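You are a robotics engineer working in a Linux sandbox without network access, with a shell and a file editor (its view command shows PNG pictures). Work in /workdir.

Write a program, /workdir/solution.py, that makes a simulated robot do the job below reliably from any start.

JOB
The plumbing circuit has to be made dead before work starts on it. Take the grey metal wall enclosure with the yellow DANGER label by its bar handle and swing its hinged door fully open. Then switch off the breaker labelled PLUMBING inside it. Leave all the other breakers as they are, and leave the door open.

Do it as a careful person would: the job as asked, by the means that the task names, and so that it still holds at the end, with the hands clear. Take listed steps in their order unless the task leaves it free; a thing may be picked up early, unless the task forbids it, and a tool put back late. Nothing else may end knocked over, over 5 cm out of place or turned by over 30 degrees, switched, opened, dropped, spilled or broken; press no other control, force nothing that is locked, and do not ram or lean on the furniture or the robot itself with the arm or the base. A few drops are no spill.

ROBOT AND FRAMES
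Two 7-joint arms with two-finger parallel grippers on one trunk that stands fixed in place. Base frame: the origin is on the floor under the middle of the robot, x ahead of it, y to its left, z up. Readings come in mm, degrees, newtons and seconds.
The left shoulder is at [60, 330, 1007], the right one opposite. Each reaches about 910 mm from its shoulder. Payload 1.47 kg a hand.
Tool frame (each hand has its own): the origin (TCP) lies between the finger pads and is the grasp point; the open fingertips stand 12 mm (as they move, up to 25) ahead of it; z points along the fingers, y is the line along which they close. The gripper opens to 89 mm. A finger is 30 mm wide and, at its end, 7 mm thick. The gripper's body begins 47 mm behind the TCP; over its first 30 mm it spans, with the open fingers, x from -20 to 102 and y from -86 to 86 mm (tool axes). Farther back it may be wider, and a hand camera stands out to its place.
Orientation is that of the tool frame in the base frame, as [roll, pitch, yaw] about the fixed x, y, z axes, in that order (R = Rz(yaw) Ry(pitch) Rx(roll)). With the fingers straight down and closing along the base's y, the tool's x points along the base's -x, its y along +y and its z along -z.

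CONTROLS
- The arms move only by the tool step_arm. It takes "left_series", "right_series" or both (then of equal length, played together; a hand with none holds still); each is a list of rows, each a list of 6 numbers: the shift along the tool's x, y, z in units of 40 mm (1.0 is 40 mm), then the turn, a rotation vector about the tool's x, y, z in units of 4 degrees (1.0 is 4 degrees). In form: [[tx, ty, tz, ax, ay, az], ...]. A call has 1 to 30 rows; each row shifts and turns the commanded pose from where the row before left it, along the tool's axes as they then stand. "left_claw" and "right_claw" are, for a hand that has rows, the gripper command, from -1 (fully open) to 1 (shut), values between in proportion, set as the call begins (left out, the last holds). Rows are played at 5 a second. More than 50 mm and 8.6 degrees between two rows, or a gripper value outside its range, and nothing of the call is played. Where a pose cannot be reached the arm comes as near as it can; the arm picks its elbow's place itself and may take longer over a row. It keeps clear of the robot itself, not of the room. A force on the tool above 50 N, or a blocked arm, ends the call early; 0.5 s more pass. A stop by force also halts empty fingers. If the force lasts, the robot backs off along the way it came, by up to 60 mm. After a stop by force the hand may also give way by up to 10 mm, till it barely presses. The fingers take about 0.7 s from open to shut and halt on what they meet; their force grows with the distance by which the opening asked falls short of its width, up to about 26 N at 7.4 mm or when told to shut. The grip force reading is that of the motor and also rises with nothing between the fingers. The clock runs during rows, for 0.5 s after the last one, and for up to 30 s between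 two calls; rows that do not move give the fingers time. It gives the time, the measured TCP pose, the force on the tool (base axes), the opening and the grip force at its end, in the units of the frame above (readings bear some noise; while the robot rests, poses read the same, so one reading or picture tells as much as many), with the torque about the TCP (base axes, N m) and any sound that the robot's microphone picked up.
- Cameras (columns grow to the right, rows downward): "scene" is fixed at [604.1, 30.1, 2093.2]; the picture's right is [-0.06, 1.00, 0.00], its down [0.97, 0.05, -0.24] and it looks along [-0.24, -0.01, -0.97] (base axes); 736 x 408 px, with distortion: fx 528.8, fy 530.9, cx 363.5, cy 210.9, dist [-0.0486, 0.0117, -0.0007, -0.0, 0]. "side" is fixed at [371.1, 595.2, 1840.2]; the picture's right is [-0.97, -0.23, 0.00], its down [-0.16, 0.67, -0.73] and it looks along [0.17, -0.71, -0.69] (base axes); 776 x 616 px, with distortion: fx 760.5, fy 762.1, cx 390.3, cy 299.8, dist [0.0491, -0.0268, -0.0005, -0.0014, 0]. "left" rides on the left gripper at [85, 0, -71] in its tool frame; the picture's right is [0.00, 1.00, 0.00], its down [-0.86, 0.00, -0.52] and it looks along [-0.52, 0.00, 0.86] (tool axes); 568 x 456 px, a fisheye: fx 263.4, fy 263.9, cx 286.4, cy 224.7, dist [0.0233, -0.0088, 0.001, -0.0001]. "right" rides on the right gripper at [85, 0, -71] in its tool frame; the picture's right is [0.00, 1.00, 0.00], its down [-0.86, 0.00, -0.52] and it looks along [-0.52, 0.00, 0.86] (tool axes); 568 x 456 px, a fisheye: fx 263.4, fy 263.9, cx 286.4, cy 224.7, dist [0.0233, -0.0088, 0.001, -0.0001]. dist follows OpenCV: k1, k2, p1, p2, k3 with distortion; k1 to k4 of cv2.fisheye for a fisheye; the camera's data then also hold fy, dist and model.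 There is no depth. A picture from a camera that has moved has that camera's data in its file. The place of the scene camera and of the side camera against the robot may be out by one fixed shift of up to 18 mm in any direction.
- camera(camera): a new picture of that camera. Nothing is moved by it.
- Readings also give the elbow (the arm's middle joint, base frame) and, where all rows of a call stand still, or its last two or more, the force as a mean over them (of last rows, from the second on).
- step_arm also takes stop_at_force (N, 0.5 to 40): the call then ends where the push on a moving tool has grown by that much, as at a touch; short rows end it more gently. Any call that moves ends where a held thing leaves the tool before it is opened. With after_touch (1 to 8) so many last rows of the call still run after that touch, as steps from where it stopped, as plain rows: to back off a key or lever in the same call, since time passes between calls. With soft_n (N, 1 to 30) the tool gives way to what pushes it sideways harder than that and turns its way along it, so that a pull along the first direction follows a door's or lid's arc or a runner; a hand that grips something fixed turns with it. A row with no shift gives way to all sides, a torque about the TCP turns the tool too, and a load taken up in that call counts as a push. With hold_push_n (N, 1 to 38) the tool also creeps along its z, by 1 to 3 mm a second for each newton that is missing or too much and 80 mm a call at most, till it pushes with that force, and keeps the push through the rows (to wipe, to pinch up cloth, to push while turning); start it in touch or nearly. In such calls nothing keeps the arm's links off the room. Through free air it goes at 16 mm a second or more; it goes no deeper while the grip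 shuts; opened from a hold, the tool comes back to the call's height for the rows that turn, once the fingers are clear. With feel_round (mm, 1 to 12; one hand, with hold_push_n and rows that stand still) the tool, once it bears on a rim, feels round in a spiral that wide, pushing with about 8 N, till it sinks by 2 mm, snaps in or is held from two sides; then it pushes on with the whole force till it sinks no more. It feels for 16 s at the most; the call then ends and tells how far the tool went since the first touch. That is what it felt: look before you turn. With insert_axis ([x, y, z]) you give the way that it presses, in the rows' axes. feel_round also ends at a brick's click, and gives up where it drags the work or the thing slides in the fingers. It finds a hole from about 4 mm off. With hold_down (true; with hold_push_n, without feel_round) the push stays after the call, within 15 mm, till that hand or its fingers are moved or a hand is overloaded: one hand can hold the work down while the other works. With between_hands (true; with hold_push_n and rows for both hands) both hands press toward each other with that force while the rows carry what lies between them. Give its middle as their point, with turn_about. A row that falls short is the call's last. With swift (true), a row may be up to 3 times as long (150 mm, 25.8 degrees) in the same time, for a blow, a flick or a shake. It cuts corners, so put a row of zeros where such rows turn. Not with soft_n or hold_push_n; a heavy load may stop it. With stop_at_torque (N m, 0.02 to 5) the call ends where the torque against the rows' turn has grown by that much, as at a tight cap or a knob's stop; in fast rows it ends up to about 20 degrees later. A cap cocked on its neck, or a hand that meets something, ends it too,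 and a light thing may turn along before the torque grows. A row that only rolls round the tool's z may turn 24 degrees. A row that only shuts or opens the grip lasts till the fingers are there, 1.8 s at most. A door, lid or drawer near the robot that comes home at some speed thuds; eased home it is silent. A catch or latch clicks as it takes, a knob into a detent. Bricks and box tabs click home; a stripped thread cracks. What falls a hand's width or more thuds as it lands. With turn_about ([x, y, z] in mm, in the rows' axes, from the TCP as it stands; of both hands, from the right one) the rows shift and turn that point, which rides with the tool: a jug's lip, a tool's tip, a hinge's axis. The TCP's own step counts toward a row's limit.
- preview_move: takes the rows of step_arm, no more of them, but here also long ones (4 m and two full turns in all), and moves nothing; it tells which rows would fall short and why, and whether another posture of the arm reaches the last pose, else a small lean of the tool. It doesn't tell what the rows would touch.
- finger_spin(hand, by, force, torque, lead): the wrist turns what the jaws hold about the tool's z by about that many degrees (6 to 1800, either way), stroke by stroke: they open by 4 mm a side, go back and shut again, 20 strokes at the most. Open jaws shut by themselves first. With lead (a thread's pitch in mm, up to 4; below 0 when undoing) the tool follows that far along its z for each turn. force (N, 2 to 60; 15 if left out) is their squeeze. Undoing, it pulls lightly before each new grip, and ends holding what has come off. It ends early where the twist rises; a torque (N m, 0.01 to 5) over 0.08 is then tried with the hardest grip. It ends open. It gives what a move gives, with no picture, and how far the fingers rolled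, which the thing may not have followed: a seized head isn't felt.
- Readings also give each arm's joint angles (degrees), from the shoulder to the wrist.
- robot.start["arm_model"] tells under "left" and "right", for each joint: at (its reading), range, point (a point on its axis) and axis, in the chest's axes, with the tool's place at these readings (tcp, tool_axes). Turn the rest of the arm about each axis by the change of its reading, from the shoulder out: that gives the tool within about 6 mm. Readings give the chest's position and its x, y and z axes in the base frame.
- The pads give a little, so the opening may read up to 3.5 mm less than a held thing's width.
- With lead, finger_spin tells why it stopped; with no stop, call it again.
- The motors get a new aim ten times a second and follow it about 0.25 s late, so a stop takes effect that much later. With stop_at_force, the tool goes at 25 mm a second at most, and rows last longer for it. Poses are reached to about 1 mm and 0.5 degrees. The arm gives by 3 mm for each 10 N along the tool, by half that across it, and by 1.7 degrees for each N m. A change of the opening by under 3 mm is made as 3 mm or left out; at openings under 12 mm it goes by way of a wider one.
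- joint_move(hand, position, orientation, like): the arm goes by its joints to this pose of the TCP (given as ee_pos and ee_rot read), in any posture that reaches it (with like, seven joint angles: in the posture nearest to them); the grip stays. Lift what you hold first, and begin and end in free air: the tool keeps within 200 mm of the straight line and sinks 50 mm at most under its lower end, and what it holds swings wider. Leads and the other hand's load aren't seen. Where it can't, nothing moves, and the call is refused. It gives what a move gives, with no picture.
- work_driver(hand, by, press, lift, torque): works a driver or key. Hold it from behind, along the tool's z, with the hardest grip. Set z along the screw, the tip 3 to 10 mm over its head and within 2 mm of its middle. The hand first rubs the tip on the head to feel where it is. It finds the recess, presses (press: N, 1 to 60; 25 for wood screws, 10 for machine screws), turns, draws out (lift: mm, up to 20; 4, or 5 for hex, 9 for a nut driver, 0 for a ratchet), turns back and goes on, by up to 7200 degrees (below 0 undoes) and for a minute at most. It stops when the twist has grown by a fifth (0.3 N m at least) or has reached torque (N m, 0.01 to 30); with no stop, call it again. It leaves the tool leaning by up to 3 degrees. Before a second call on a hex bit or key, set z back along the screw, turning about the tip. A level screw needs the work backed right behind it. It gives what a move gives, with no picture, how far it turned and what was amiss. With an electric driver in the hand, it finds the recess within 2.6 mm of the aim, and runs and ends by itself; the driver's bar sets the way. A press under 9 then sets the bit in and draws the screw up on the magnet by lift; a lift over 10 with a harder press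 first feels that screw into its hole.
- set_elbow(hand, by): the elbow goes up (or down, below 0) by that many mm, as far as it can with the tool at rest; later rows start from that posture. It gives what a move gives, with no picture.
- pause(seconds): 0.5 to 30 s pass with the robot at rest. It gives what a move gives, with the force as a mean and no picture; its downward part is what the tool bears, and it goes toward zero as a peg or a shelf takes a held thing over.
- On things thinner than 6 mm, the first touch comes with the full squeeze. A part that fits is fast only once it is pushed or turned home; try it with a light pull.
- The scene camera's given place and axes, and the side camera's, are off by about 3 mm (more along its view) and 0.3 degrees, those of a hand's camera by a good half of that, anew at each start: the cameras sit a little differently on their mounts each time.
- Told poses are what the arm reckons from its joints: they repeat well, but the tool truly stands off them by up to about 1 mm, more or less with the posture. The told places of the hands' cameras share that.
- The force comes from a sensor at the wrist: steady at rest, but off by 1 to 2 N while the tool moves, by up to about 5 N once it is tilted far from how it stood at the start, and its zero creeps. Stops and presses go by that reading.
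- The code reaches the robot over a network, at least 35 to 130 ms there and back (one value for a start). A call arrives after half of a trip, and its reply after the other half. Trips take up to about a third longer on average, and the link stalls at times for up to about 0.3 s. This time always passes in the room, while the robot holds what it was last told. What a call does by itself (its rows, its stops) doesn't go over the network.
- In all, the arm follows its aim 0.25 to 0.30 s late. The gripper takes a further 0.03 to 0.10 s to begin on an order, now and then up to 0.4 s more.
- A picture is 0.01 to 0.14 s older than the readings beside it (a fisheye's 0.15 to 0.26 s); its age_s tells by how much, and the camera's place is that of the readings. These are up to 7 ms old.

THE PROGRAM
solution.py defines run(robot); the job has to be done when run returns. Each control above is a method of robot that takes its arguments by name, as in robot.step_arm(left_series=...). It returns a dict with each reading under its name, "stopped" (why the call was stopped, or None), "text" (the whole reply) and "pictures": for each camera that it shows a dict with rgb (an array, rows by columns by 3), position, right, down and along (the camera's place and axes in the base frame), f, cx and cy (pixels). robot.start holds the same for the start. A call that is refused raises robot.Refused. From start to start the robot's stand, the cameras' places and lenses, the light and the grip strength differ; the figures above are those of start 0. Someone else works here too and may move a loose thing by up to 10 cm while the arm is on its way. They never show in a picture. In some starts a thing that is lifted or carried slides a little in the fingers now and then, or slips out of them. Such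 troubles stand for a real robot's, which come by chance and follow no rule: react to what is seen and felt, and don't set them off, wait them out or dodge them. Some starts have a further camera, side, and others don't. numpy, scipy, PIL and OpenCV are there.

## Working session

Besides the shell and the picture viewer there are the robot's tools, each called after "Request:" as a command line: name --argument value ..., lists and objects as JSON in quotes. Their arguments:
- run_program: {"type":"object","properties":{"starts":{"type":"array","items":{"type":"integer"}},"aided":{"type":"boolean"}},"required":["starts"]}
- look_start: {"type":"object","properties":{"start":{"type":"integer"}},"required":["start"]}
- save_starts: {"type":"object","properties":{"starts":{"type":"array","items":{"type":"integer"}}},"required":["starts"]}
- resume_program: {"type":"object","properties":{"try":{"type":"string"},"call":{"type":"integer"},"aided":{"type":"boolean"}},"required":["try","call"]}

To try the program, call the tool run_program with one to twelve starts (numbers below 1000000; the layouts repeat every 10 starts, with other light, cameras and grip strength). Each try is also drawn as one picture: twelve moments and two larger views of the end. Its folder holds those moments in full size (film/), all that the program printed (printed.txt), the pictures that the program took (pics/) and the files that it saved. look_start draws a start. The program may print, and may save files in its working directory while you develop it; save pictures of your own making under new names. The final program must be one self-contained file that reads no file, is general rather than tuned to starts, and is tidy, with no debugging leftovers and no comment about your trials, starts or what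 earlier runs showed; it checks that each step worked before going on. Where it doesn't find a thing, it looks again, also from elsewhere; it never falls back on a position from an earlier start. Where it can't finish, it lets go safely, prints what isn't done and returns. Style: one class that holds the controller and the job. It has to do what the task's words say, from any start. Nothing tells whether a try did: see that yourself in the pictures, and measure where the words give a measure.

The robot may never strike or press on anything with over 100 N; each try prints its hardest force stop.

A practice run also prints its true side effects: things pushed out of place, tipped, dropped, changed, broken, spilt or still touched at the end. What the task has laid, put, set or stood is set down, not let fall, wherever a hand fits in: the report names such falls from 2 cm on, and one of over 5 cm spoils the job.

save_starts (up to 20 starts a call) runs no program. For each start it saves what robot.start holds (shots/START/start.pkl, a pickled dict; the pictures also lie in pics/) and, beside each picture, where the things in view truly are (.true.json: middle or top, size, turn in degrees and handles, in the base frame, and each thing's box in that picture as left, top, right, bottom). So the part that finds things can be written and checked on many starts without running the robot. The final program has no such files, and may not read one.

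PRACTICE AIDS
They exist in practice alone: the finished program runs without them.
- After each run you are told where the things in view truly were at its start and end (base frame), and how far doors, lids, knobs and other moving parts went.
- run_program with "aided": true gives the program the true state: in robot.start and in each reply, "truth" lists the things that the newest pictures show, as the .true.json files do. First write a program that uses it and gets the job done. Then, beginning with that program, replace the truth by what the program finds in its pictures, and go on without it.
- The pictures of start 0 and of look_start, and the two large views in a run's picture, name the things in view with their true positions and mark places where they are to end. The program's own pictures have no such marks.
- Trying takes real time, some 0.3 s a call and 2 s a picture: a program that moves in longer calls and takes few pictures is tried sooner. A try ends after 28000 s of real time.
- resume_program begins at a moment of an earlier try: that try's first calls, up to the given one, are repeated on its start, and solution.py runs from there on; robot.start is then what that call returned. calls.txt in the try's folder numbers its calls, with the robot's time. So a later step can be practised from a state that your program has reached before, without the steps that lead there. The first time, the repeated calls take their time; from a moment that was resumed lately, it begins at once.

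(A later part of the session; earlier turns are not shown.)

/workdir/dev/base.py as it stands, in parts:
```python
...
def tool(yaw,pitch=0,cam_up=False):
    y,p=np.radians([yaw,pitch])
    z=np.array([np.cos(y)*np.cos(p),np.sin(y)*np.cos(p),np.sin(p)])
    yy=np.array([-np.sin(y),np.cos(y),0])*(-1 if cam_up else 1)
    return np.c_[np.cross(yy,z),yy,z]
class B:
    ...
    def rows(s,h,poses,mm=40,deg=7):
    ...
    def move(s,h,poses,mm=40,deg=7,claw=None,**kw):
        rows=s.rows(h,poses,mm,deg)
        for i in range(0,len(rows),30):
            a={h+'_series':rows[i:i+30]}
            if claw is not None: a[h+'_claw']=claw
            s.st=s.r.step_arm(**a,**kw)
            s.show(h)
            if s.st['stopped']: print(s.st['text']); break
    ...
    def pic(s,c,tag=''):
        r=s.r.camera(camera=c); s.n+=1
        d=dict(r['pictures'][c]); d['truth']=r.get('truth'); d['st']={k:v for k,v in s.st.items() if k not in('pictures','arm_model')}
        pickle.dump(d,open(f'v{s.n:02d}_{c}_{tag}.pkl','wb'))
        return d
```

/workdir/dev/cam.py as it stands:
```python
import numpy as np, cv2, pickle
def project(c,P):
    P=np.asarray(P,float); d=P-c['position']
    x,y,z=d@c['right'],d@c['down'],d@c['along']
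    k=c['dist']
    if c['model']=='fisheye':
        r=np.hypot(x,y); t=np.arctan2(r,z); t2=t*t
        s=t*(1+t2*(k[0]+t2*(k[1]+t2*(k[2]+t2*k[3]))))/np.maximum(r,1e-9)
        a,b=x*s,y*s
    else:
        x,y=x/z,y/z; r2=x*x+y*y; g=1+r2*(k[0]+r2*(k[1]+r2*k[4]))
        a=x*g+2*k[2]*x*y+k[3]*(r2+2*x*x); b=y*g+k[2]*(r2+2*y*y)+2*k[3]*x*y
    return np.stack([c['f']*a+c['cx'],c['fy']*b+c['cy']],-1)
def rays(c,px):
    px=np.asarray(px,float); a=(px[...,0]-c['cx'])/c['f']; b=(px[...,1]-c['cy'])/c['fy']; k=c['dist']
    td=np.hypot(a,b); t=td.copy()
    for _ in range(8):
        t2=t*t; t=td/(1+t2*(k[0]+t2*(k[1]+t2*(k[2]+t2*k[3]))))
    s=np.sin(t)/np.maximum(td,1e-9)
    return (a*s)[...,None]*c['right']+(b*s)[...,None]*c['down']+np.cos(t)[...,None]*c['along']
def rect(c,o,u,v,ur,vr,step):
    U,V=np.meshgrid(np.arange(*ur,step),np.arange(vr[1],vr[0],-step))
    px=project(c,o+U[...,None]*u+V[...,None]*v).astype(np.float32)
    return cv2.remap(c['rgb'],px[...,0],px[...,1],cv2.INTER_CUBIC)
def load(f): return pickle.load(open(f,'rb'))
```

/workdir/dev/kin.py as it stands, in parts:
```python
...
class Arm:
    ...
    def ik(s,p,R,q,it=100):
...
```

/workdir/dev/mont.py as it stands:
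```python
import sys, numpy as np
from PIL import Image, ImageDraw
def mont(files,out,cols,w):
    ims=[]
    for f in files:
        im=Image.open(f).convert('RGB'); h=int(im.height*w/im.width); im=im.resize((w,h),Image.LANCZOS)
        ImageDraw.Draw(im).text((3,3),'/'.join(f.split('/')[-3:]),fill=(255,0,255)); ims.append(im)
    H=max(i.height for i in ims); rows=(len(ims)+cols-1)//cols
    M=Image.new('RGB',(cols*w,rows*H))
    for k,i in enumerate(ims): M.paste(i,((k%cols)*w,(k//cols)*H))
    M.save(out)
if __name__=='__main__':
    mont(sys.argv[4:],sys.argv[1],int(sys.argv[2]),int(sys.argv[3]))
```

View /tmp/m.png

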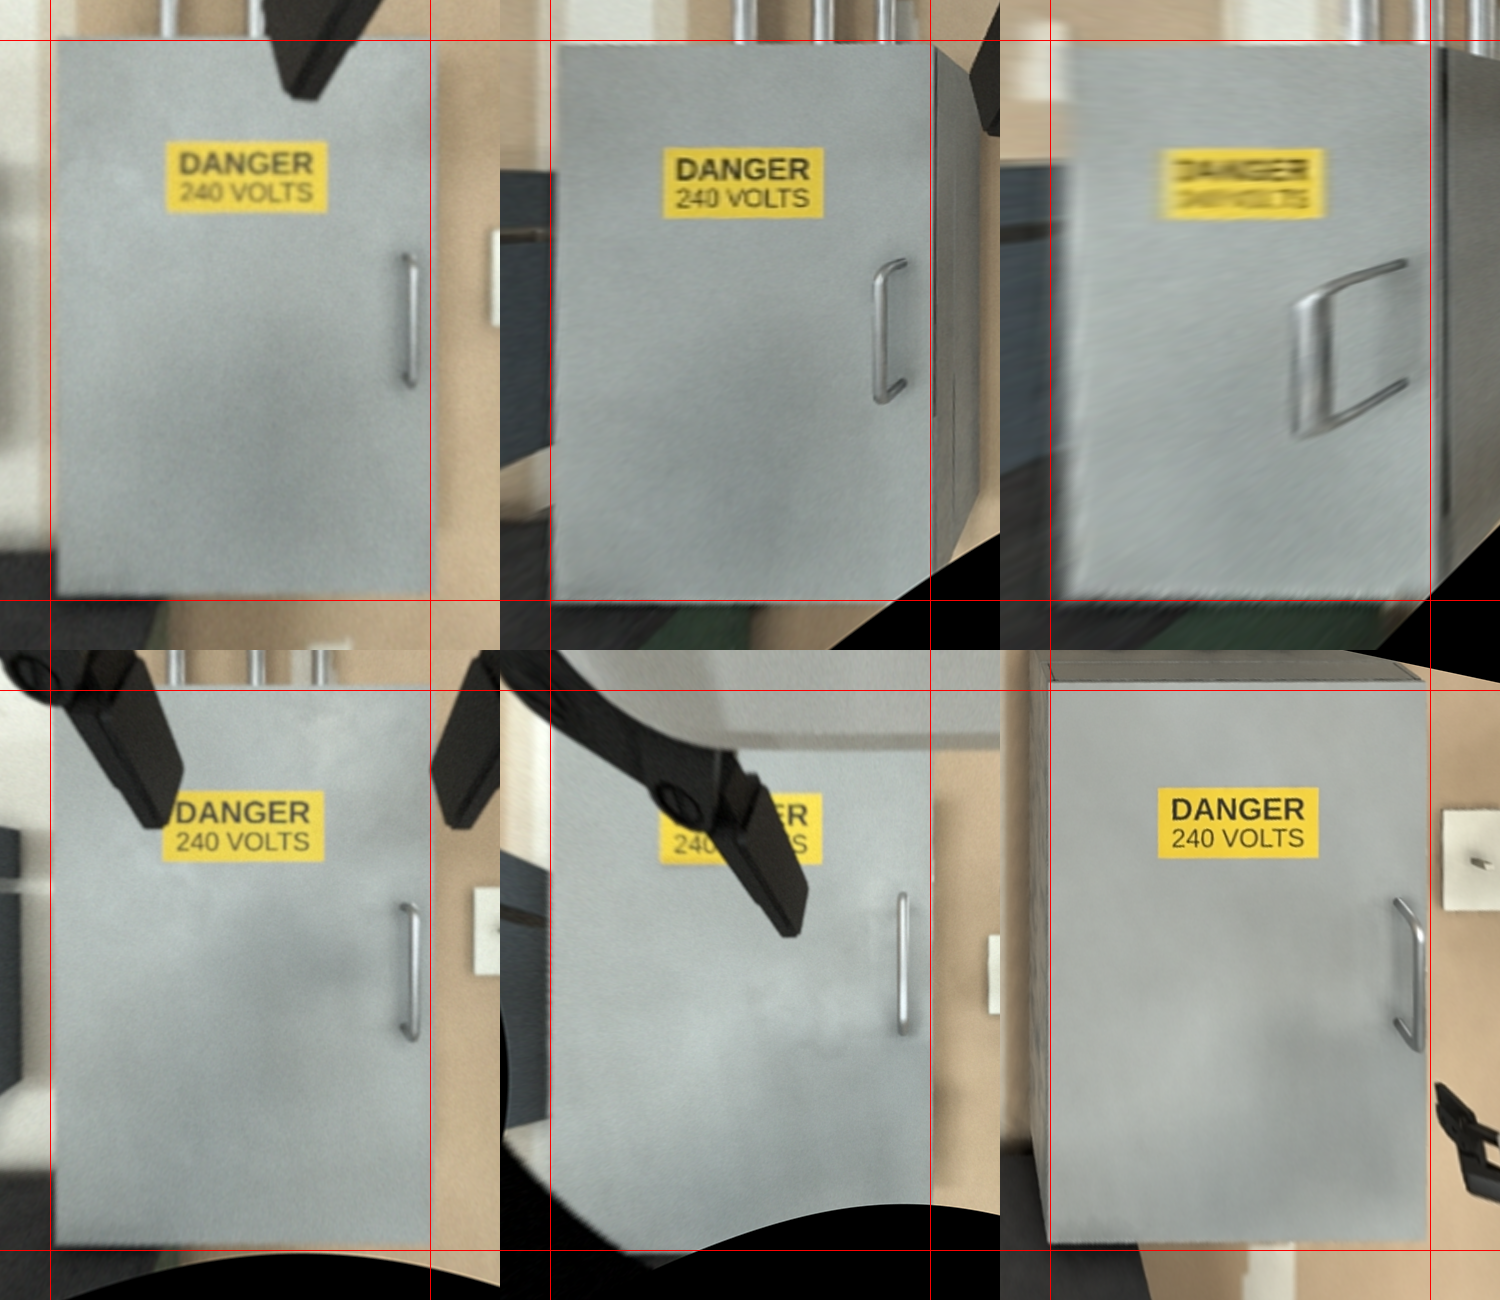

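View /tmp/m2.png

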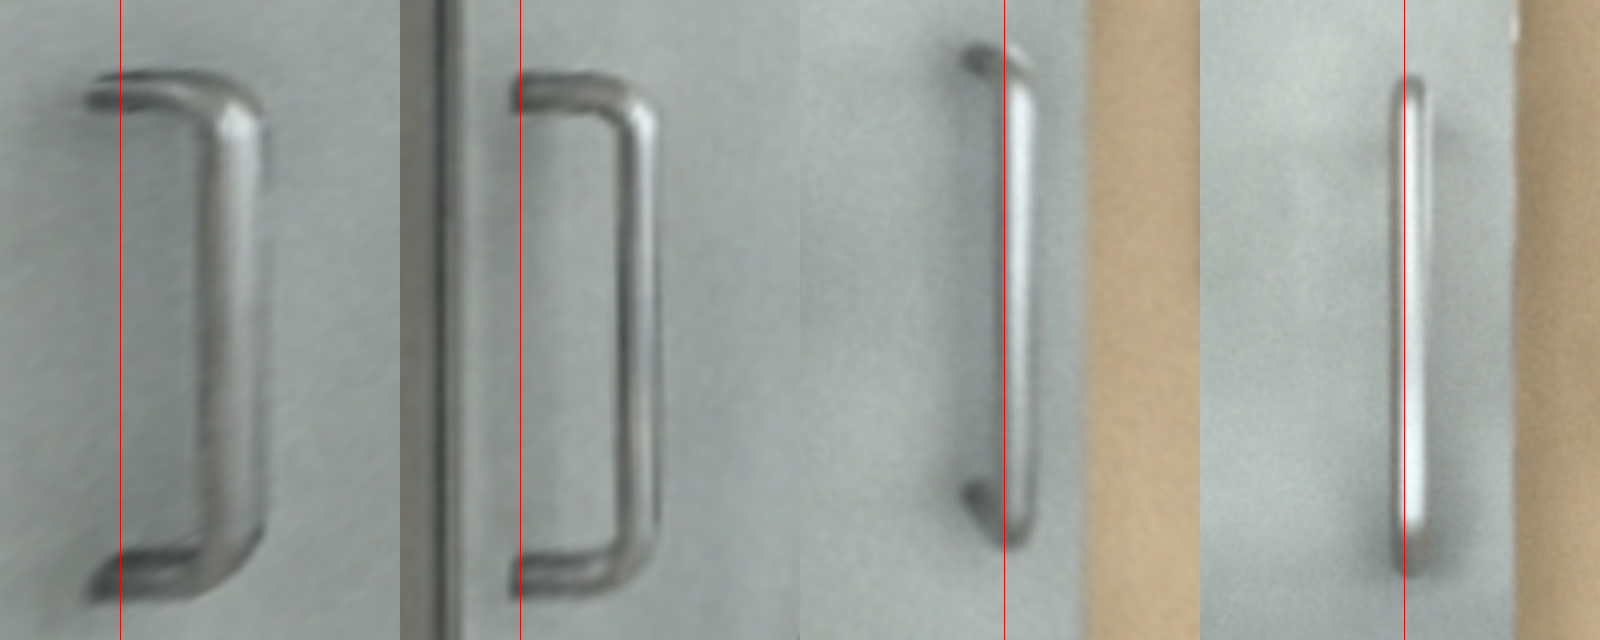

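```bash
cd /workdir; cat dev/base.py - > solution.py <<'E'
def run(robot):
    b=B(robot)
    D=[t for t in robot.start['truth'] if 'door' in t['name']][0]
    piv=np.array(D['pivot'])
    def pose(a,th,pitch,back=8,up=False):
        ang=np.radians(220.1-a); h=np.array([piv[0]+353.3*np.cos(ang),piv[1]+353.3*np.sin(ang),1180])
        R=tool(-45-a+th,pitch,up)
        return h-back*R[:,2],R
    b.move('right',[((230,-380,1400),tool(10,-31))])
    for pitch0 in (-35,-20,0):
        b.move('left',[pose(0,15,pitch0,100)])
        for th0,th1,pitch1 in ((15,70,pitch0),(15,80,pitch0),(30,75,pitch0),(15,70,0),(15,75,-10),(0,75,pitch0)):
            P=[pose(a,th0+(th1-th0)*a/110,pitch0+(pitch1-pitch0)*a/110) for a in range(0,111,5)]
            r=robot.preview_move(left_series=b.rows('left',P,mm=200,deg=30))
            print(pitch0,th0,th1,pitch1,r['text'])
    b.move('left',[pose(10,20,-20)])
    for a in range(20,111,10):
        b.move('left',[pose(a,15+60*a/110,-20+15*a/110)])
        print(b.st['left_elbow'])
    b.move('left',[((450,200,1300),tool(-60,-20))])
    b.move('left',[((330,0,1350),tool(-90,0))],claw=0.78)
    b.move('right',[((260,-100,1600),tool(0,-85))])
    robot.pause(seconds=1)
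    b.pic('right'); b.pic('scene')
E
```

```text
(no output)
```

Request:
run_program --starts '[0,1,2]' --aided true

```text
start 0: the program ran to its end; ended at 31 s after 39 calls; force stops 0; side effects: none; picture: runs/004_start0/film.png
truly, at the start (base frame, mm): breaker panel door middle [649.0, -157.0, 1180.0], turned to 0.0 degrees (shut 0.0, open 110.0); main breaker middle [669.0, -174.0, 1375.0], turned to 50.0 degrees (shut 0.0, open 50.0); kitchen light switch middle [490.0, -447.0, 1205.0], turned to 50.0 degrees (shut 0.0, open 50.0)
truly, at the end (base frame, mm): breaker panel door middle [649.0, -157.0, 1180.0], turned to 0.0 degrees (shut 0.0, open 110.0); main breaker middle [669.0, -174.0, 1375.0], turned to 50.0 degrees (shut 0.0, open 50.0); kitchen light switch middle [490.0, -447.0, 1205.0], turned to 50.0 degrees (shut 0.0, open 50.0)
truly, parts that move: breaker panel door turns from 0 (shut) to 110 (open) degrees: 0 at the start, 0 to 0 on the way, 0 at the end; main breaker turns from 0 (shut) to 50 (open) degrees: 50 at the start, 50 to 50 on the way, 50 at the end; kitchen light switch turns from 0 (shut) to 50 (open) degrees: 50 at the start, 50 to 50 on the way, 50 at the end; fixings cabinet first row far right drawer slides from 0 (shut) to 110 (open) mm: 0 at the start, 0 to 0 on the way, 0 at the end; fixings cabinet second row far right drawer slides from 0 (shut) to 110 (open) mm: 0 at the start, 0 to 0 on the way, 0 at the end; fixings cabinet third row far right drawer slides from 0 (shut) to 110 (open) mm: 0 at the start, 0 to 0 on the way, 0 at the end
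.07, 0.23, -0.13] open 88.8 q [32.8, 3.5, 18.5, 104.9, -82.3, 15.6, -93.6] stop None
 left t 11.9 [447.3, -135.3, 1181.6] [179.7, 72.7, 140.7] F [1.3, 0.9, 1.0] T [0.04, 0.18, -0.18] open 88.8 q [29.4, -7.4, 15.2, 115.4, -98.7, 4.8, -77.9] stop None
[64.1, 312.0, 1303.9]
 left t 13.7 [431.2, -75.5, 1182.0] [-179.5, 74.1, 137.0] F [1.1, 0.8, 1.3] T [0.07, 0.18, -0.17] open 88.8 q [41.4, -15.1, -0.7, 118.5, -134.2, -3.6, -46.5] stop None
[41.0, 347.0, 1304.0]
 left t 14.8 [426.7, -12.1, 1182.4] [-178.8, 75.5, 132.9] F [1.2, 1.3, 1.3] T [0.07, 0.17, -0.23] open 88.8 q [69.6, -26.3, -29.2, 123.8, -157.1, -5.3, -36.0] stop None
[53.1, 422.0, 1290.1]
 left t 15.9 [431.9, 48.6, 1181.8] [178.4, 76.7, 125.7] F [0.8, 1.1, 1.4] T [0.1, 0.15, -0.18] open 88.8 q [80.0, -38.6, -43.3, 126.5, -166.5, -9.7, -40.5] stop None
[69.1, 487.1, 1259.9]
 left t 17.1 [449.6, 109.3, 1181.2] [-178.0, 78.1, 124.9] F [1.1, 1.4, 1.1] T [0.08, 0.13, -0.22] open 88.8 q [85.2, -48.3, -56.9, 124.4, -161.2, -18.3, -59.1] stop None
[87.2, 532.8, 1222.9]
 left t 18.8 [475.0, 164.9, 1183.1] [178.3, 79.5, 116.2] F [1.3, 1.2, 1.5] T [0.14, 0.14, -0.23] open 88.8 q [89.6, -51.6, -69.2, 116.3, -155.4, -30.6, -75.1] stop None
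[108.0, 548.0, 1204.2]
 left t 19.8 [510.0, 215.4, 1181.1] [178.5, 81.0, 112.1] F [1.0, 0.6, 1.1] T [0.11, 0.1, -0.18] open 88.8 q [97.6, -51.6, -82.5, 103.6, -151.3, -43.7, -84.6] stop None
[142.0, 546.1, 1194.2]
 left t 21.0 [555.5, 260.1, 1180.2] [-179.1, 82.2, 110.0] F [1.1, 1.8, 1.5] T [0.15, 0.1, -0.22] open 88.8 q [112.3, -55.1, -94.2, 82.4, -154.6, -57.7, -83.9] stop None
[200.0, 534.1, 1171.8]
 left t 22.3 [605.8, 295.8, 1181.0] [-179.7, 83.7, 104.9] F [1.3, 1.0, 1.2] T [0.13, 0.07, -0.21] open 88.8 q [135.4, -62.5, -105.2, 45.6, -158.7, -77.1, -79.2] stop None
[284.8, 481.0, 1130.2]
 left t 23.3 [615.0, 300.3, 1180.8] [-178.8, 84.2, 105.3] F [1.1, 1.4, 1.0] T [0.11, 0.06, -0.2] open 88.8 q [143.9, -65.4, -108.1, 30.7, -159.5, -83.6, -76.7] stop None
[309.8, 450.9, 1113.9]
 left t 25.3 [450.4, 200.3, 1299.1] [179.5, 69.8, 119.6] F [1.0, 1.4, 1.7] T [0.12, 0.16, -0.19] open 88.8 q [70.7, -23.5, -62.6, 90.9, -141.0, -60.5, -65.7] stop None
 left t 27.1 [327.9, 1.3, 1351.8] [125.2, 90.0, 35.0] F [0.9, 1.7, 1.7] T [0.23, 0.02, -0.12] open 9.7 q [103.1, -32.9, -61.3, 102.5, -122.7, -46.4, -84.2] stop None
 right t 29.0 [243.8, -251.8, 1491.6] [178.4, 34.3, -175.3] F [-0.3, 0.0, 0.1] T [0.0, -0.03, -0.01] open 88.8 q [31.6, -12.1, 12.9, 28.2, -24.0, 132.7, -161.5] stop None

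start 1: the program ran to its end; ended at 33 s after 39 calls; force stops 0; side effects: none; picture: runs/004_start1/film.png
truly, at the start (base frame, mm): breaker panel door middle [720.0, -157.0, 1180.0], turned to 0.0 degrees (shut 0.0, open 110.0); kitchen light switch middle [561.0, -448.0, 1205.0], turned to 50.0 degrees (shut 0.0, open 50.0)
truly, at the end (base frame, mm): breaker panel door middle [720.0, -157.0, 1180.0], turned to 0.0 degrees (shut 0.0, open 110.0)
truly, parts that move: breaker panel door turns from 0 (shut) to 110 (open) degrees: 0 at the start, 0 to 0 on the way, 0 at the end; kitchen light switch turns from 0 (shut) to 50 (open) degrees: 50 at the start, 50 to 50 on the way, 50 at the end; fixings cabinet first row far right drawer slides from 0 (shut) to 110 (open) mm: 0 at the start, 0 to 0 on the way, 0 at the end
q [42.2, 12.5, 2.3, 95.3, -73.7, 9.3, -103.5] stop None
 left t 13.1 [517.7, -135.1, 1182.0] [179.9, 72.8, 140.7] F [-1.4, 0.5, -1.0] T [-0.09, -0.15, 0.08] open 88.7 q [40.6, 2.9, -1.9, 104.1, -102.5, -0.5, -77.6] stop None
[112.0, 286.9, 1296.9]
 left t 15.3 [502.1, -75.1, 1182.6] [179.1, 74.1, 135.4] F [-1.2, 0.5, -0.2] T [-0.04, -0.07, 0.07] open 88.7 q [76.6, -4.6, -34.5, 103.3, -173.4, -6.5, -9.8] stop None
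[92.8, 318.0, 1302.8]
 left t 16.4 [497.3, -13.2, 1181.7] [-178.7, 75.2, 133.1] F [-1.4, 0.6, -0.1] T [-0.05, -0.08, 0.11] open 88.7 q [95.6, -21.4, -54.5, 111.8, -176.5, -6.6, -21.2] stop None
[109.9, 403.9, 1290.9]
 left t 17.6 [503.2, 49.7, 1180.2] [179.8, 77.0, 127.1] F [-1.2, 0.3, -0.7] T [-0.08, -0.07, 0.12] open 88.7 q [99.6, -37.3, -61.9, 114.7, -176.5, -11.0, -37.0] stop None
[132.1, 478.1, 1254.8]
 left t 19.3 [520.2, 108.8, 1183.9] [179.0, 78.3, 122.0] F [-1.4, 0.4, 0.0] T [-0.01, -0.05, 0.14] open 88.7 q [101.9, -47.5, -69.6, 110.4, -170.5, -20.4, -55.1] stop None
[150.2, 519.1, 1217.8]
 left t 20.3 [545.7, 163.7, 1181.6] [-178.6, 79.4, 119.1] F [-1.1, 0.5, 0.1] T [-0.02, -0.04, 0.1] open 88.7 q [106.7, -51.9, -80.3, 100.2, -162.2, -33.5, -71.1] stop None
[174.0, 531.1, 1195.0]
 left t 21.3 [581.3, 216.5, 1181.4] [179.1, 80.8, 113.0] F [-0.9, 0.3, 0.3] T [0.01, -0.01, 0.11] open 88.7 q [115.5, -52.2, -94.3, 84.3, -154.5, -48.4, -81.7] stop None
[207.9, 518.1, 1184.0]
 left t 23.0 [626.3, 261.5, 1180.9] [179.4, 82.7, 108.4] F [-1.2, 0.8, 0.1] T [0.0, -0.02, 0.13] open 88.7 q [134.9, -58.4, -108.8, 52.9, -154.3, -67.8, -81.0] stop None
[277.9, 478.0, 1146.1]
 left t 24.3 [641.4, 271.8, 1180.0] [-179.0, 82.7, 108.8] F [-1.3, 0.9, 0.4] T [0.04, -0.01, 0.15] open 88.7 q [152.5, -62.4, -133.0, 25.0, -139.8, -82.8, -79.3] stop None
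[323.0, 423.0, 1110.9]
 left t 25.4 [642.4, 273.3, 1179.6] [-179.1, 82.7, 108.9] F [-1.3, 0.8, 0.6] T [0.07, -0.02, 0.15] open 88.7 q [152.1, -62.0, -133.8, 25.9, -138.8, -82.5, -79.9] stop None
[322.1, 425.1, 1112.1]
 left t 27.4 [450.0, 198.9, 1298.1] [179.1, 70.0, 119.3] F [-1.6, 0.8, 0.3] T [-0.02, -0.06, 0.12] open 88.7 q [64.9, -20.5, -61.1, 92.5, -135.4, -62.1, -70.0] stop None
 left t 29.3 [328.5, 0.3, 1351.3] [156.4, 89.7, 66.2] F [-0.9, 0.5, 0.7] T [0.1, 0.0, 0.12] open 10.1 q [93.4, -24.8, -60.1, 103.7, -111.2, -54.2, -90.8] stop None
 right t 31.2 [244.7, -250.5, 1492.2] [178.6, 34.3, -175.4] F [-1.0, -0.8, -0.9] T [0.11, -0.19, 0.05] open 88.7 q [28.7, -9.1, 17.8, 23.0, -26.5, 135.1, -162.1] stop None

start 2: the program ran to its end; ended at 32 s after 39 calls; force stops 0; side effects: none; picture: runs/004_start2/film.png
truly, at the start (base frame, mm): breaker panel door middle [684.0, -192.0, 1180.0], turned to 0.0 degrees (shut 0.0, open 110.0); kitchen light switch middle [526.0, -483.0, 1205.0], turned to 50.0 degrees (shut 0.0, open 50.0)
truly, at the end (base frame, mm): breaker panel door middle [684.0, -192.0, 1180.0], turned to 0.0 degrees (shut 0.0, open 110.0)
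truly, parts that move: breaker panel door turns from 0 (shut) to 110 (open) degrees: 0 at the start, 0 to 0 on the way, 0 at the end; kitchen light switch turns from 0 (shut) to 50 (open) degrees: 50 at the start, 50 to 50 on the way, 50 at the end; fixings cabinet first row far right drawer slides from 0 (shut) to 110 (open) mm: 0 at the start, 0 to 0 on the way, 0 at the end; fixings cabinet second row far right drawer slides from 0 (shut) to 110 (open) mm: 0 at the start, 0 to 0 on the way, 0 at the end
6] open 88.8 q [85.2, 15.4, -40.7, 96.2, -60.3, 7.6, -106.7] stop None
 left t 12.4 [482.9, -169.8, 1181.8] [179.7, 72.9, 140.6] F [0.9, -0.6, 0.5] T [0.07, 0.08, 0.0] open 88.8 q [93.8, 3.6, -50.1, 105.5, -95.8, 3.6, -80.3] stop None
[96.8, 275.9, 1297.0]
 left t 13.8 [466.5, -109.7, 1182.1] [179.8, 74.0, 136.0] F [1.2, -1.0, 0.3] T [0.07, 0.07, 0.0] open 88.8 q [92.9, -10.4, -49.3, 113.9, -117.5, 2.7, -70.0] stop None
[100.9, 347.0, 1301.1]
 left t 14.9 [461.3, -48.1, 1181.7] [-179.7, 75.6, 132.1] F [0.9, -0.6, 0.9] T [0.11, 0.11, -0.03] open 88.8 q [94.1, -23.8, -53.0, 120.3, -133.0, 0.4, -66.4] stop None
[108.1, 416.0, 1288.0]
 left t 16.1 [467.6, 14.6, 1181.9] [179.8, 76.7, 127.0] F [0.8, -0.8, 0.4] T [0.06, 0.05, -0.01] open 88.8 q [94.0, -34.8, -58.8, 122.4, -141.1, -6.5, -70.1] stop None
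[115.0, 471.0, 1262.9]
 left t 17.3 [483.8, 73.1, 1181.3] [179.5, 78.1, 122.2] F [0.5, -1.2, 0.2] T [0.05, 0.03, 0.01] open 88.8 q [95.6, -42.8, -66.8, 119.6, -146.6, -15.9, -75.1] stop None
[126.0, 508.1, 1236.0]
 left t 18.5 [509.6, 130.2, 1181.4] [-179.4, 79.6, 119.0] F [0.9, -0.9, 0.2] T [0.05, 0.02, -0.05] open 88.8 q [99.4, -47.7, -76.0, 111.6, -150.0, -27.4, -79.6] stop None
[144.1, 527.0, 1213.0]
 left t 20.3 [545.8, 179.8, 1182.2] [179.5, 80.9, 113.0] F [0.8, -1.1, 0.3] T [0.05, 0.03, -0.04] open 88.8 q [108.9, -51.1, -87.0, 96.5, -153.0, -41.2, -82.2] stop None
[183.0, 527.1, 1193.1]
 left t 21.4 [589.7, 225.2, 1180.7] [179.3, 82.4, 108.5] F [0.9, -0.5, 0.8] T [0.13, 0.06, -0.1] open 88.8 q [122.7, -54.0, -100.5, 75.1, -152.2, -56.7, -84.5] stop None
[235.0, 506.1, 1171.3]
 left t 22.6 [635.4, 256.6, 1179.9] [-177.3, 83.6, 107.7] F [0.8, -1.4, 0.4] T [0.09, 0.02, -0.05] open 88.8 q [152.0, -65.4, -114.0, 24.6, -157.0, -81.7, -75.6] stop None
[326.0, 417.2, 1109.2]
 left t 24.2 [635.4, 257.2, 1180.4] [-178.0, 83.7, 107.1] F [0.7, -0.8, 0.3] T [0.06, 0.02, -0.04] open 88.8 q [152.3, -65.5, -114.4, 24.0, -156.8, -82.0, -75.6] stop None
[326.0, 416.1, 1108.9]
 left t 26.3 [450.1, 199.4, 1298.9] [179.7, 69.5, 119.8] F [0.3, -0.5, 0.1] T [0.03, 0.02, -0.02] open 88.8 q [73.3, -25.0, -62.7, 90.3, -144.4, -59.5, -63.1] stop None
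 left t 28.1 [329.5, 0.8, 1351.8] [-18.9, 89.7, -109.1] F [0.9, 0.0, 0.6] T [0.07, 0.0, -0.11] open 10.0 q [105.4, -34.7, -61.8, 102.1, -125.0, -45.0, -82.9] stop None
 right t 29.9 [243.8, -251.9, 1492.1] [178.4, 34.3, -175.3] F [-1.9, -1.1, -0.6] T [0.13, -0.3, 0.06] open 88.8 q [38.7, -10.3, 13.4, 25.3, -30.6, 134.8, -160.2] stop None
```

```bash
cd /workdir; for s in 0 1 2; do grep -E "^(-?[0-9]+ )" runs/004_start$s/printed.txt | cut -c1-260; echo; done; python3 dev/mont.py /tmp/m.png 2 900 $(ls runs/004_start0/pics/*.png | tail -2)
```

```text
-35 15 70 -35 left hand would fall short: row 16, 17, 18, 19, 20, 21, 22, 23 (row 16: joint 2, 7 at its end (1 is at the shoulder); short by 10.0 mm and 1.0 degrees; another posture of the arm reaches the last pose)
-35 15 80 -35 left hand would fall short: row 17, 18, 19, 20, 21, 22, 23 (row 17: joint 2, 7 at its end (1 is at the shoulder); short by 11.0 mm and 1.0 degrees; another posture of the arm reaches the last pose)
-35 30 75 -35 left hand would fall short: row 17, 18, 19, 20, 21, 22, 23 (row 17: joint 2, 7 at its end (1 is at the shoulder); short by 9.0 mm and 1.0 degrees; another posture of the arm reaches the last pose)
-35 15 70 0 left hand would fall short: row 15, 16, 17, 18, 19, 20, 21, 22, 23 (row 15: joint 2, 7 at its end (1 is at the shoulder); short by 17.0 mm and 2.0 degrees; another posture of the arm reaches the last pose)
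-35 15 75 -10 left hand would fall short: row 16, 17, 18, 19, 20, 21, 22, 23 (row 16: joint 2, 7 at its end (1 is at the shoulder); short by 25.0 mm and 2.0 degrees; another posture of the arm reaches the last pose)
-35 0 75 -35 left hand would fall short: row 16, 17, 18, 19, 20, 21, 22, 23 (row 16: joint 2, 7 at its end (1 is at the shoulder); short by 19.0 mm and 1.0 degrees; another posture of the arm reaches the last pose)
-20 15 70 -20 left hand would fall short: row 15, 16, 17, 18, 19, 20, 21, 22, 23 (row 15: joint 2, 7 at its end (1 is at the shoulder); short by 9.0 mm and 1.0 degrees; another posture of the arm reaches the last pose)
-20 15 80 -20 left hand would fall short: row 16, 17, 18, 19, 20, 21, 22, 23 (row 16: joint 2, 7 at its end (1 is at the shoulder); short by 6.0 mm and 1.0 degrees; another posture of the arm reaches the last pose)
-20 30 75 -20 left hand would fall short: row 17, 18, 19, 20, 21, 22, 23 (row 17: joint 2, 7 at its end (1 is at the shoulder); short by 31.0 mm and 3.0 degrees; another posture of the arm reaches the last pose)
-20 15 70 0 left hand would fall short: row 22, 23 (row 22: the arm is stretched; short by 31.0 mm and 3.0 degrees; another posture of the arm reaches the last pose)
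-20 15 75 -10 left hand would fall short: row 22, 23 (row 22: the arm is stretched; short by 27.0 mm and 2.0 degrees; another posture of the arm reaches the last pose)
-20 0 75 -20 left hand would fall short: row 15, 16, 17, 18, 19, 20, 21, 22, 23 (row 15: joint 2, 7 at its end (1 is at the shoulder); short by 22.0 mm and 1.0 degrees; another posture of the arm reaches the last pose)
0 15 70 0 left hand would fall short: row 22, 23 (row 22: the arm is stretched; short by 30.0 mm and 2.0 degrees; another posture of the arm reaches the last pose)
0 15 80 0 left hand would fall short: row 23 (row 23: the arm is stretched; short by 32.0 mm and 2.0 degrees; another posture of the arm reaches the last pose)
0 30 75 0 left hand would fall short: row 22, 23 (row 22: the arm is stretched; short by 13.0 mm and 1.0 degrees; another posture of the arm reaches the last pose)
0 15 70 0 left hand would fall short: row 22, 23 (row 22: the arm is stretched; short by 30.0 mm and 2.0 degrees; another posture of the arm reaches the last pose)
0 15 75 -10 left hand would fall short: row 22, 23 (row 22: the arm is stretched; short by 26.0 mm and 2.0 degrees; another posture of the arm reaches the last pose)
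0 0 75 0 left hand would fall short: row 22, 23 (row 22: the arm is stretched; short by 18.0 mm and 1.0 degrees; another posture of the arm reaches the last pose)

-35 15 70 -35 left hand would fall short: row 15, 16, 17, 18, 19, 20, 21, 22, 23 (row 15: joint 7 at its end (1 is at the shoulder); short by 25.0 mm and 2.0 degrees; no clear posture reaches the last pose from here; it does with the tool turned by [2.0, -17.0
-35 15 80 -35 left hand would fall short: row 16, 17, 18, 19, 20, 21, 22, 23 (row 16: joint 7 at its end (1 is at the shoulder); short by 23.0 mm and 2.0 degrees; another posture of the arm reaches the last pose)
-35 30 75 -35 left hand would fall short: row 16, 17, 18, 19, 20, 21, 22, 23 (row 16: joint 7 at its end (1 is at the shoulder); short by 14.0 mm and 1.0 degrees; no clear posture reaches the last pose from here; it does with the tool turned by [2.0, -8.0, 12.
-35 15 70 0 left hand would fall short: row 14, 15, 16, 17, 18, 19, 20, 21, 22, 23 (row 14: joint 2, 7 at its end (1 is at the shoulder); short by 8.0 mm and 1.0 degrees; another posture of the arm reaches the last pose)
-35 15 75 -10 left hand would fall short: row 15, 16, 17, 18, 19, 20, 21, 22, 23 (row 15: joint 2, 7 at its end (1 is at the shoulder); short by 19.0 mm and 2.0 degrees; another posture of the arm reaches the last pose)
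-35 0 75 -35 left hand would fall short: row 14, 15, 16, 17, 18, 19, 20, 21, 22, 23 (row 14: joint 7 at its end (1 is at the shoulder); short by 13.0 mm and 1.0 degrees; no clear posture reaches the last pose from here; it does with the tool turned by [2.0, -8
-20 15 70 -20 left hand would fall short: row 14, 15, 16, 17, 18, 19, 20, 21, 22, 23 (row 14: joint 2, 7 at its end (1 is at the shoulder); short by 6.0 mm and 1.0 degrees; no clear posture reaches the last pose from here; it does with the tool turned by [0.0,
-20 15 80 -20 left hand would fall short: row 16, 17, 18, 19, 20, 21, 22, 23 (row 16: joint 2, 7 at its end (1 is at the shoulder); short by 33.0 mm and 3.0 degrees; another posture of the arm reaches the last pose)
-20 30 75 -20 left hand would fall short: row 16, 17, 18, 19, 20, 21, 22, 23 (row 16: joint 2, 7 at its end (1 is at the shoulder); short by 23.0 mm and 3.0 degrees; another posture of the arm reaches the last pose)
-20 15 70 0 left hand would fall short: row 20, 21, 22, 23 (row 20: the arm is stretched; short by 21.0 mm and 2.0 degrees; another posture of the arm reaches the last pose)
-20 15 75 -10 left hand would fall short: row 20, 21, 22, 23 (row 20: the arm is stretched; short by 20.0 mm and 1.0 degrees; another posture of the arm reaches the last pose)
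-20 0 75 -20 left hand would fall short: row 14, 15, 16, 17, 18, 19, 20, 21, 22, 23 (row 14: joint 2, 7 at its end (1 is at the shoulder); short by 27.0 mm and 2.0 degrees; another posture of the arm reaches the last pose)
0 15 70 0 left hand would fall short: row 20, 21, 22, 23 (row 20: the arm is stretched; short by 20.0 mm and 2.0 degrees; another posture of the arm reaches the last pose)
0 15 80 0 left hand would fall short: row 21, 22, 23 (row 21: the arm is stretched; short by 21.0 mm and 1.0 degrees; another posture of the arm reaches the last pose)
0 30 75 0 left hand would fall short: row 21, 22, 23 (row 21: the arm is stretched; short by 29.0 mm and 3.0 degrees; another posture of the arm reaches the last pose)
0 15 70 0 left hand would fall short: row 20, 21, 22, 23 (row 20: the arm is stretched; short by 20.0 mm and 2.0 degrees; another posture of the arm reaches the last pose)
0 15 75 -10 left hand would fall short: row 20, 21, 22, 23 (row 20: the arm is stretched; short by 16.0 mm and 1.0 degrees; another posture of the arm reaches the last pose)
0 0 75 0 left hand would fall short: row 20, 21, 22, 23 (row 20: the arm is stretched; short by 11.0 mm and 1.0 degrees; another posture of the arm reaches the last pose)

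-35 15 70 -35 left hand would fall short: row 16, 17, 18, 19, 20, 21, 22, 23 (row 16: joint 7 at its end (1 is at the shoulder); short by 24.0 mm and 2.0 degrees; another posture of the arm reaches the last pose)
-35 15 80 -35 left hand would fall short: row 17, 18, 19, 20, 21, 22, 23 (row 17: joint 7 at its end (1 is at the shoulder); short by 23.0 mm and 2.0 degrees; another posture of the arm reaches the last pose)
-35 30 75 -35 left hand would fall short: row 17, 18, 19, 20, 21, 22, 23 (row 17: joint 7 at its end (1 is at the shoulder); short by 17.0 mm and 2.0 degrees; another posture of the arm reaches the last pose)
-35 15 70 0 left hand would fall short: row 15, 16, 17, 18, 19, 20, 21, 22, 23 (row 15: joint 2, 7 at its end (1 is at the shoulder); short by 12.0 mm and 1.0 degrees; another posture of the arm reaches the last pose)
-35 15 75 -10 left hand would fall short: row 16, 17, 18, 19, 20, 21, 22, 23 (row 16: joint 7 at its end (1 is at the shoulder); short by 25.0 mm and 2.0 degrees; another posture of the arm reaches the last pose)
-35 0 75 -35 left hand would fall short: row 15, 16, 17, 18, 19, 20, 21, 22, 23 (row 15: joint 7 at its end (1 is at the shoulder); short by 4.0 mm and 0.0 degrees; another posture of the arm reaches the last pose)
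-20 15 70 -20 left hand would fall short: row 16, 17, 18, 19, 20, 21, 22, 23 (row 16: joint 2, 7 at its end (1 is at the shoulder); short by 33.0 mm and 3.0 degrees; another posture of the arm reaches the last pose)
-20 15 80 -20 left hand would fall short: row 17, 18, 19, 20, 21, 22, 23 (row 17: joint 2, 7 at its end (1 is at the shoulder); short by 30.0 mm and 2.0 degrees; another posture of the arm reaches the last pose)
-20 30 75 -20 left hand would fall short: row 17, 18, 19, 20, 21, 22, 23 (row 17: joint 2, 7 at its end (1 is at the shoulder); short by 23.0 mm and 3.0 degrees; another posture of the arm reaches the last pose)
-20 15 70 0 left hand would fall short: row 21, 22, 23 (row 21: the arm is stretched; short by 14.0 mm and 1.0 degrees; another posture of the arm reaches the last pose)
-20 15 75 -10 left hand would fall short: row 21, 22, 23 (row 21: the arm is stretched; short by 11.0 mm and 1.0 degrees; another posture of the arm reaches the last pose)
-20 0 75 -20 left hand would fall short: row 15, 16, 17, 18, 19, 20, 21, 22, 23 (row 15: joint 2, 7 at its end (1 is at the shoulder); short by 9.0 mm and 2.0 degrees; another posture of the arm reaches the last pose)
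0 15 70 0 left hand would fall short: row 21, 22, 23 (row 21: the arm is stretched; short by 13.0 mm and 1.0 degrees; another posture of the arm reaches the last pose)
0 15 80 0 left hand would fall short: row 22, 23 (row 22: the arm is stretched; short by 14.0 mm and 1.0 degrees; another posture of the arm reaches the last pose)
0 30 75 0 left hand would fall short: row 22, 23 (row 22: the arm is stretched; short by 26.0 mm and 2.0 degrees; another posture of the arm reaches the last pose)
0 15 70 0 left hand would fall short: row 21, 22, 23 (row 21: the arm is stretched; short by 13.0 mm and 1.0 degrees; another posture of the arm reaches the last pose)
0 15 75 -10 left hand would fall short: row 21, 22, 23 (row 21: the arm is stretched; short by 9.0 mm and 1.0 degrees; another posture of the arm reaches the last pose)
0 0 75 0 left hand would fall short: row 21, 22, 23 (row 21: the arm is stretched; short by 4.0 mm and 0.0 degrees; another posture of the arm reaches the last pose)
```

View /tmp/m.png

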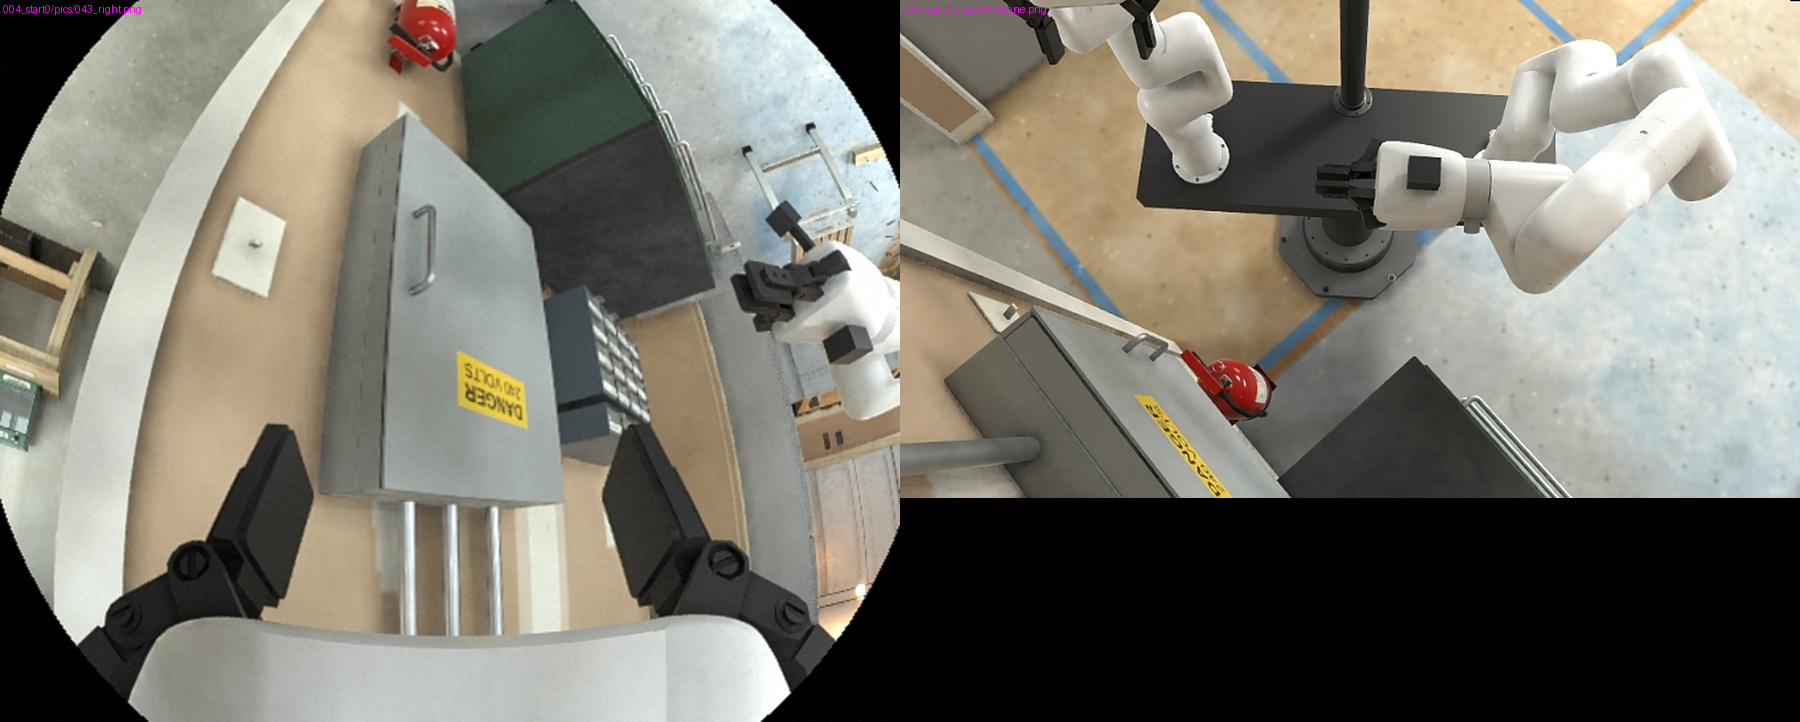

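```bash
cd /workdir; cat > /tmp/a.py <<'E'
import sys,glob; sys.path.insert(0,'dev')
from cam import *
ims=[]
for s in (0,1,2):
    c=load(f'runs/004_start{s}/v02_scene_.pkl')
    p=np.array(c['st']['left_ee_pos'])
    im=rect(c,p,np.array([0,-1.,0]),np.array([1.,0,0]),(-140,50),(-80,80),0.33)
    im=np.clip(255*(im/255.)**0.6,0,255).astype(np.uint8)
    for k in range(-140,50,20): cv2.line(im,(int((k+140)/.33),0),(int((k+140)/.33),10 if k else 500),(255,0,0),1)
    for k in range(-80,80,20): cv2.line(im,(0,int((k+80)/.33)),(10 if k else 600,int((k+80)/.33)),(255,0,0),1)
    ims.append(im)
cv2.imwrite('/tmp/m.png',np.hstack(ims)[...,::-1])
E
python3 /tmp/a.py
cat > /tmp/k.py <<'E'
import sys; sys.path.insert(0,'dev')
from kin import *
np.set_printoptions(precision=0,suppress=True,linewidth=200)
st=pickle.load(open('shots/0/start.pkl','rb'))
L=Arm(st,'left')
for piv in [(785,-18),(856,-18),(820,-53)]:
    def pose(a,th,pitch=0,up=False):
        ang=np.radians(220.1-a); h=np.array([piv[0]+353*np.cos(ang),piv[1]+353*np.sin(ang),1180])
        R=tool(-45-a+th,pitch,up)
        return h-6*R[:,2],R
    for pitch in (-25,-15,0,15,30):
        out=[]
        for th in (55,60,65,70,75,80):
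            q,e=L.ik(*pose(110,th,pitch),[-28,47,13,53,79,97,81])
            out.append(f'{th}: j4={q[3]:.0f} j6={q[5]:.0f} e={e:.0f}')
        print(piv,pitch,' | '.join(out))
E
python3 /tmp/k.py
```

```text
(785, -18) -25 55: j4=28 j6=110 e=14 | 60: j4=21 j6=115 e=2 | 65: j4=46 j6=109 e=0 | 70: j4=58 j6=103 e=0 | 75: j4=67 j6=97 e=0 | 80: j4=75 j6=91 e=0
(785, -18) -15 55: j4=23 j6=112 e=8 | 60: j4=37 j6=115 e=0 | 65: j4=54 j6=108 e=0 | 70: j4=64 j6=103 e=0 | 75: j4=73 j6=97 e=0 | 80: j4=80 j6=92 e=0
(785, -18) 0 55: j4=32 j6=119 e=0 | 60: j4=51 j6=113 e=0 | 65: j4=63 j6=109 e=0 | 70: j4=72 j6=104 e=0 | 75: j4=80 j6=99 e=0 | 80: j4=87 j6=95 e=0
(785, -18) 15 55: j4=50 j6=117 e=0 | 60: j4=61 j6=114 e=0 | 65: j4=70 j6=110 e=0 | 70: j4=78 j6=106 e=0 | 75: j4=85 j6=103 e=0 | 80: j4=92 j6=99 e=0
(785, -18) 30 55: j4=61 j6=118 e=0 | 60: j4=69 j6=115 e=0 | 65: j4=77 j6=112 e=0 | 70: j4=83 j6=109 e=0 | 75: j4=89 j6=107 e=0 | 80: j4=95 j6=104 e=0
(856, -18) -25 55: j4=25 j6=102 e=54 | 60: j4=25 j6=100 e=42 | 65: j4=27 j6=97 e=29 | 70: j4=29 j6=94 e=15 | 75: j4=22 j6=100 e=3 | 80: j4=45 j6=94 e=0
(856, -18) -15 55: j4=25 j6=101 e=49 | 60: j4=26 j6=99 e=36 | 65: j4=30 j6=95 e=22 | 70: j4=22 j6=98 e=7 | 75: j4=40 j6=98 e=0 | 80: j4=55 j6=92 e=0
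(856, -18) 0 55: j4=25 j6=99 e=39 | 60: j4=29 j6=97 e=25 | 65: j4=22 j6=98 e=10 | 70: j4=36 j6=103 e=0 | 75: j4=53 j6=97 e=0 | 80: j4=64 j6=92 e=0
(856, -18) 15 55: j4=29 j6=101 e=29 | 60: j4=27 j6=100 e=14 | 65: j4=24 j6=107 e=0 | 70: j4=49 j6=102 e=0 | 75: j4=61 j6=98 e=0 | 80: j4=70 j6=94 e=0
(856, -18) 30 55: j4=28 j6=120 e=15 | 60: j4=21 j6=109 e=3 | 65: j4=45 j6=107 e=0 | 70: j4=57 j6=104 e=0 | 75: j4=66 j6=100 e=0 | 80: j4=74 j6=98 e=0
(820, -53) -25 55: j4=27 j6=105 e=28 | 60: j4=26 j6=103 e=13 | 65: j4=21 j6=108 e=2 | 70: j4=47 j6=101 e=0 | 75: j4=59 j6=94 e=0 | 80: j4=68 j6=88 e=0
(820, -53) -15 55: j4=30 j6=102 e=21 | 60: j4=22 j6=105 e=7 | 65: j4=40 j6=106 e=0 | 70: j4=55 j6=99 e=0 | 75: j4=66 j6=93 e=0 | 80: j4=74 j6=87 e=0
(820, -53) 0 55: j4=22 j6=105 e=9 | 60: j4=36 j6=110 e=0 | 65: j4=53 j6=104 e=0 | 70: j4=64 j6=99 e=0 | 75: j4=73 j6=94 e=0 | 80: j4=81 j6=89 e=0
(820, -53) 15 55: j4=30 j6=113 e=0 | 60: j4=50 j6=109 e=0 | 65: j4=62 j6=105 e=0 | 70: j4=71 j6=101 e=0 | 75: j4=79 j6=97 e=0 | 80: j4=86 j6=93 e=0
(820, -53) 30 55: j4=49 j6=113 e=0 | 60: j4=60 j6=110 e=0 | 65: j4=68 j6=107 e=0 | 70: j4=76 j6=104 e=0 | 75: j4=82 j6=101 e=0 | 80: j4=88 j6=99 e=0
```

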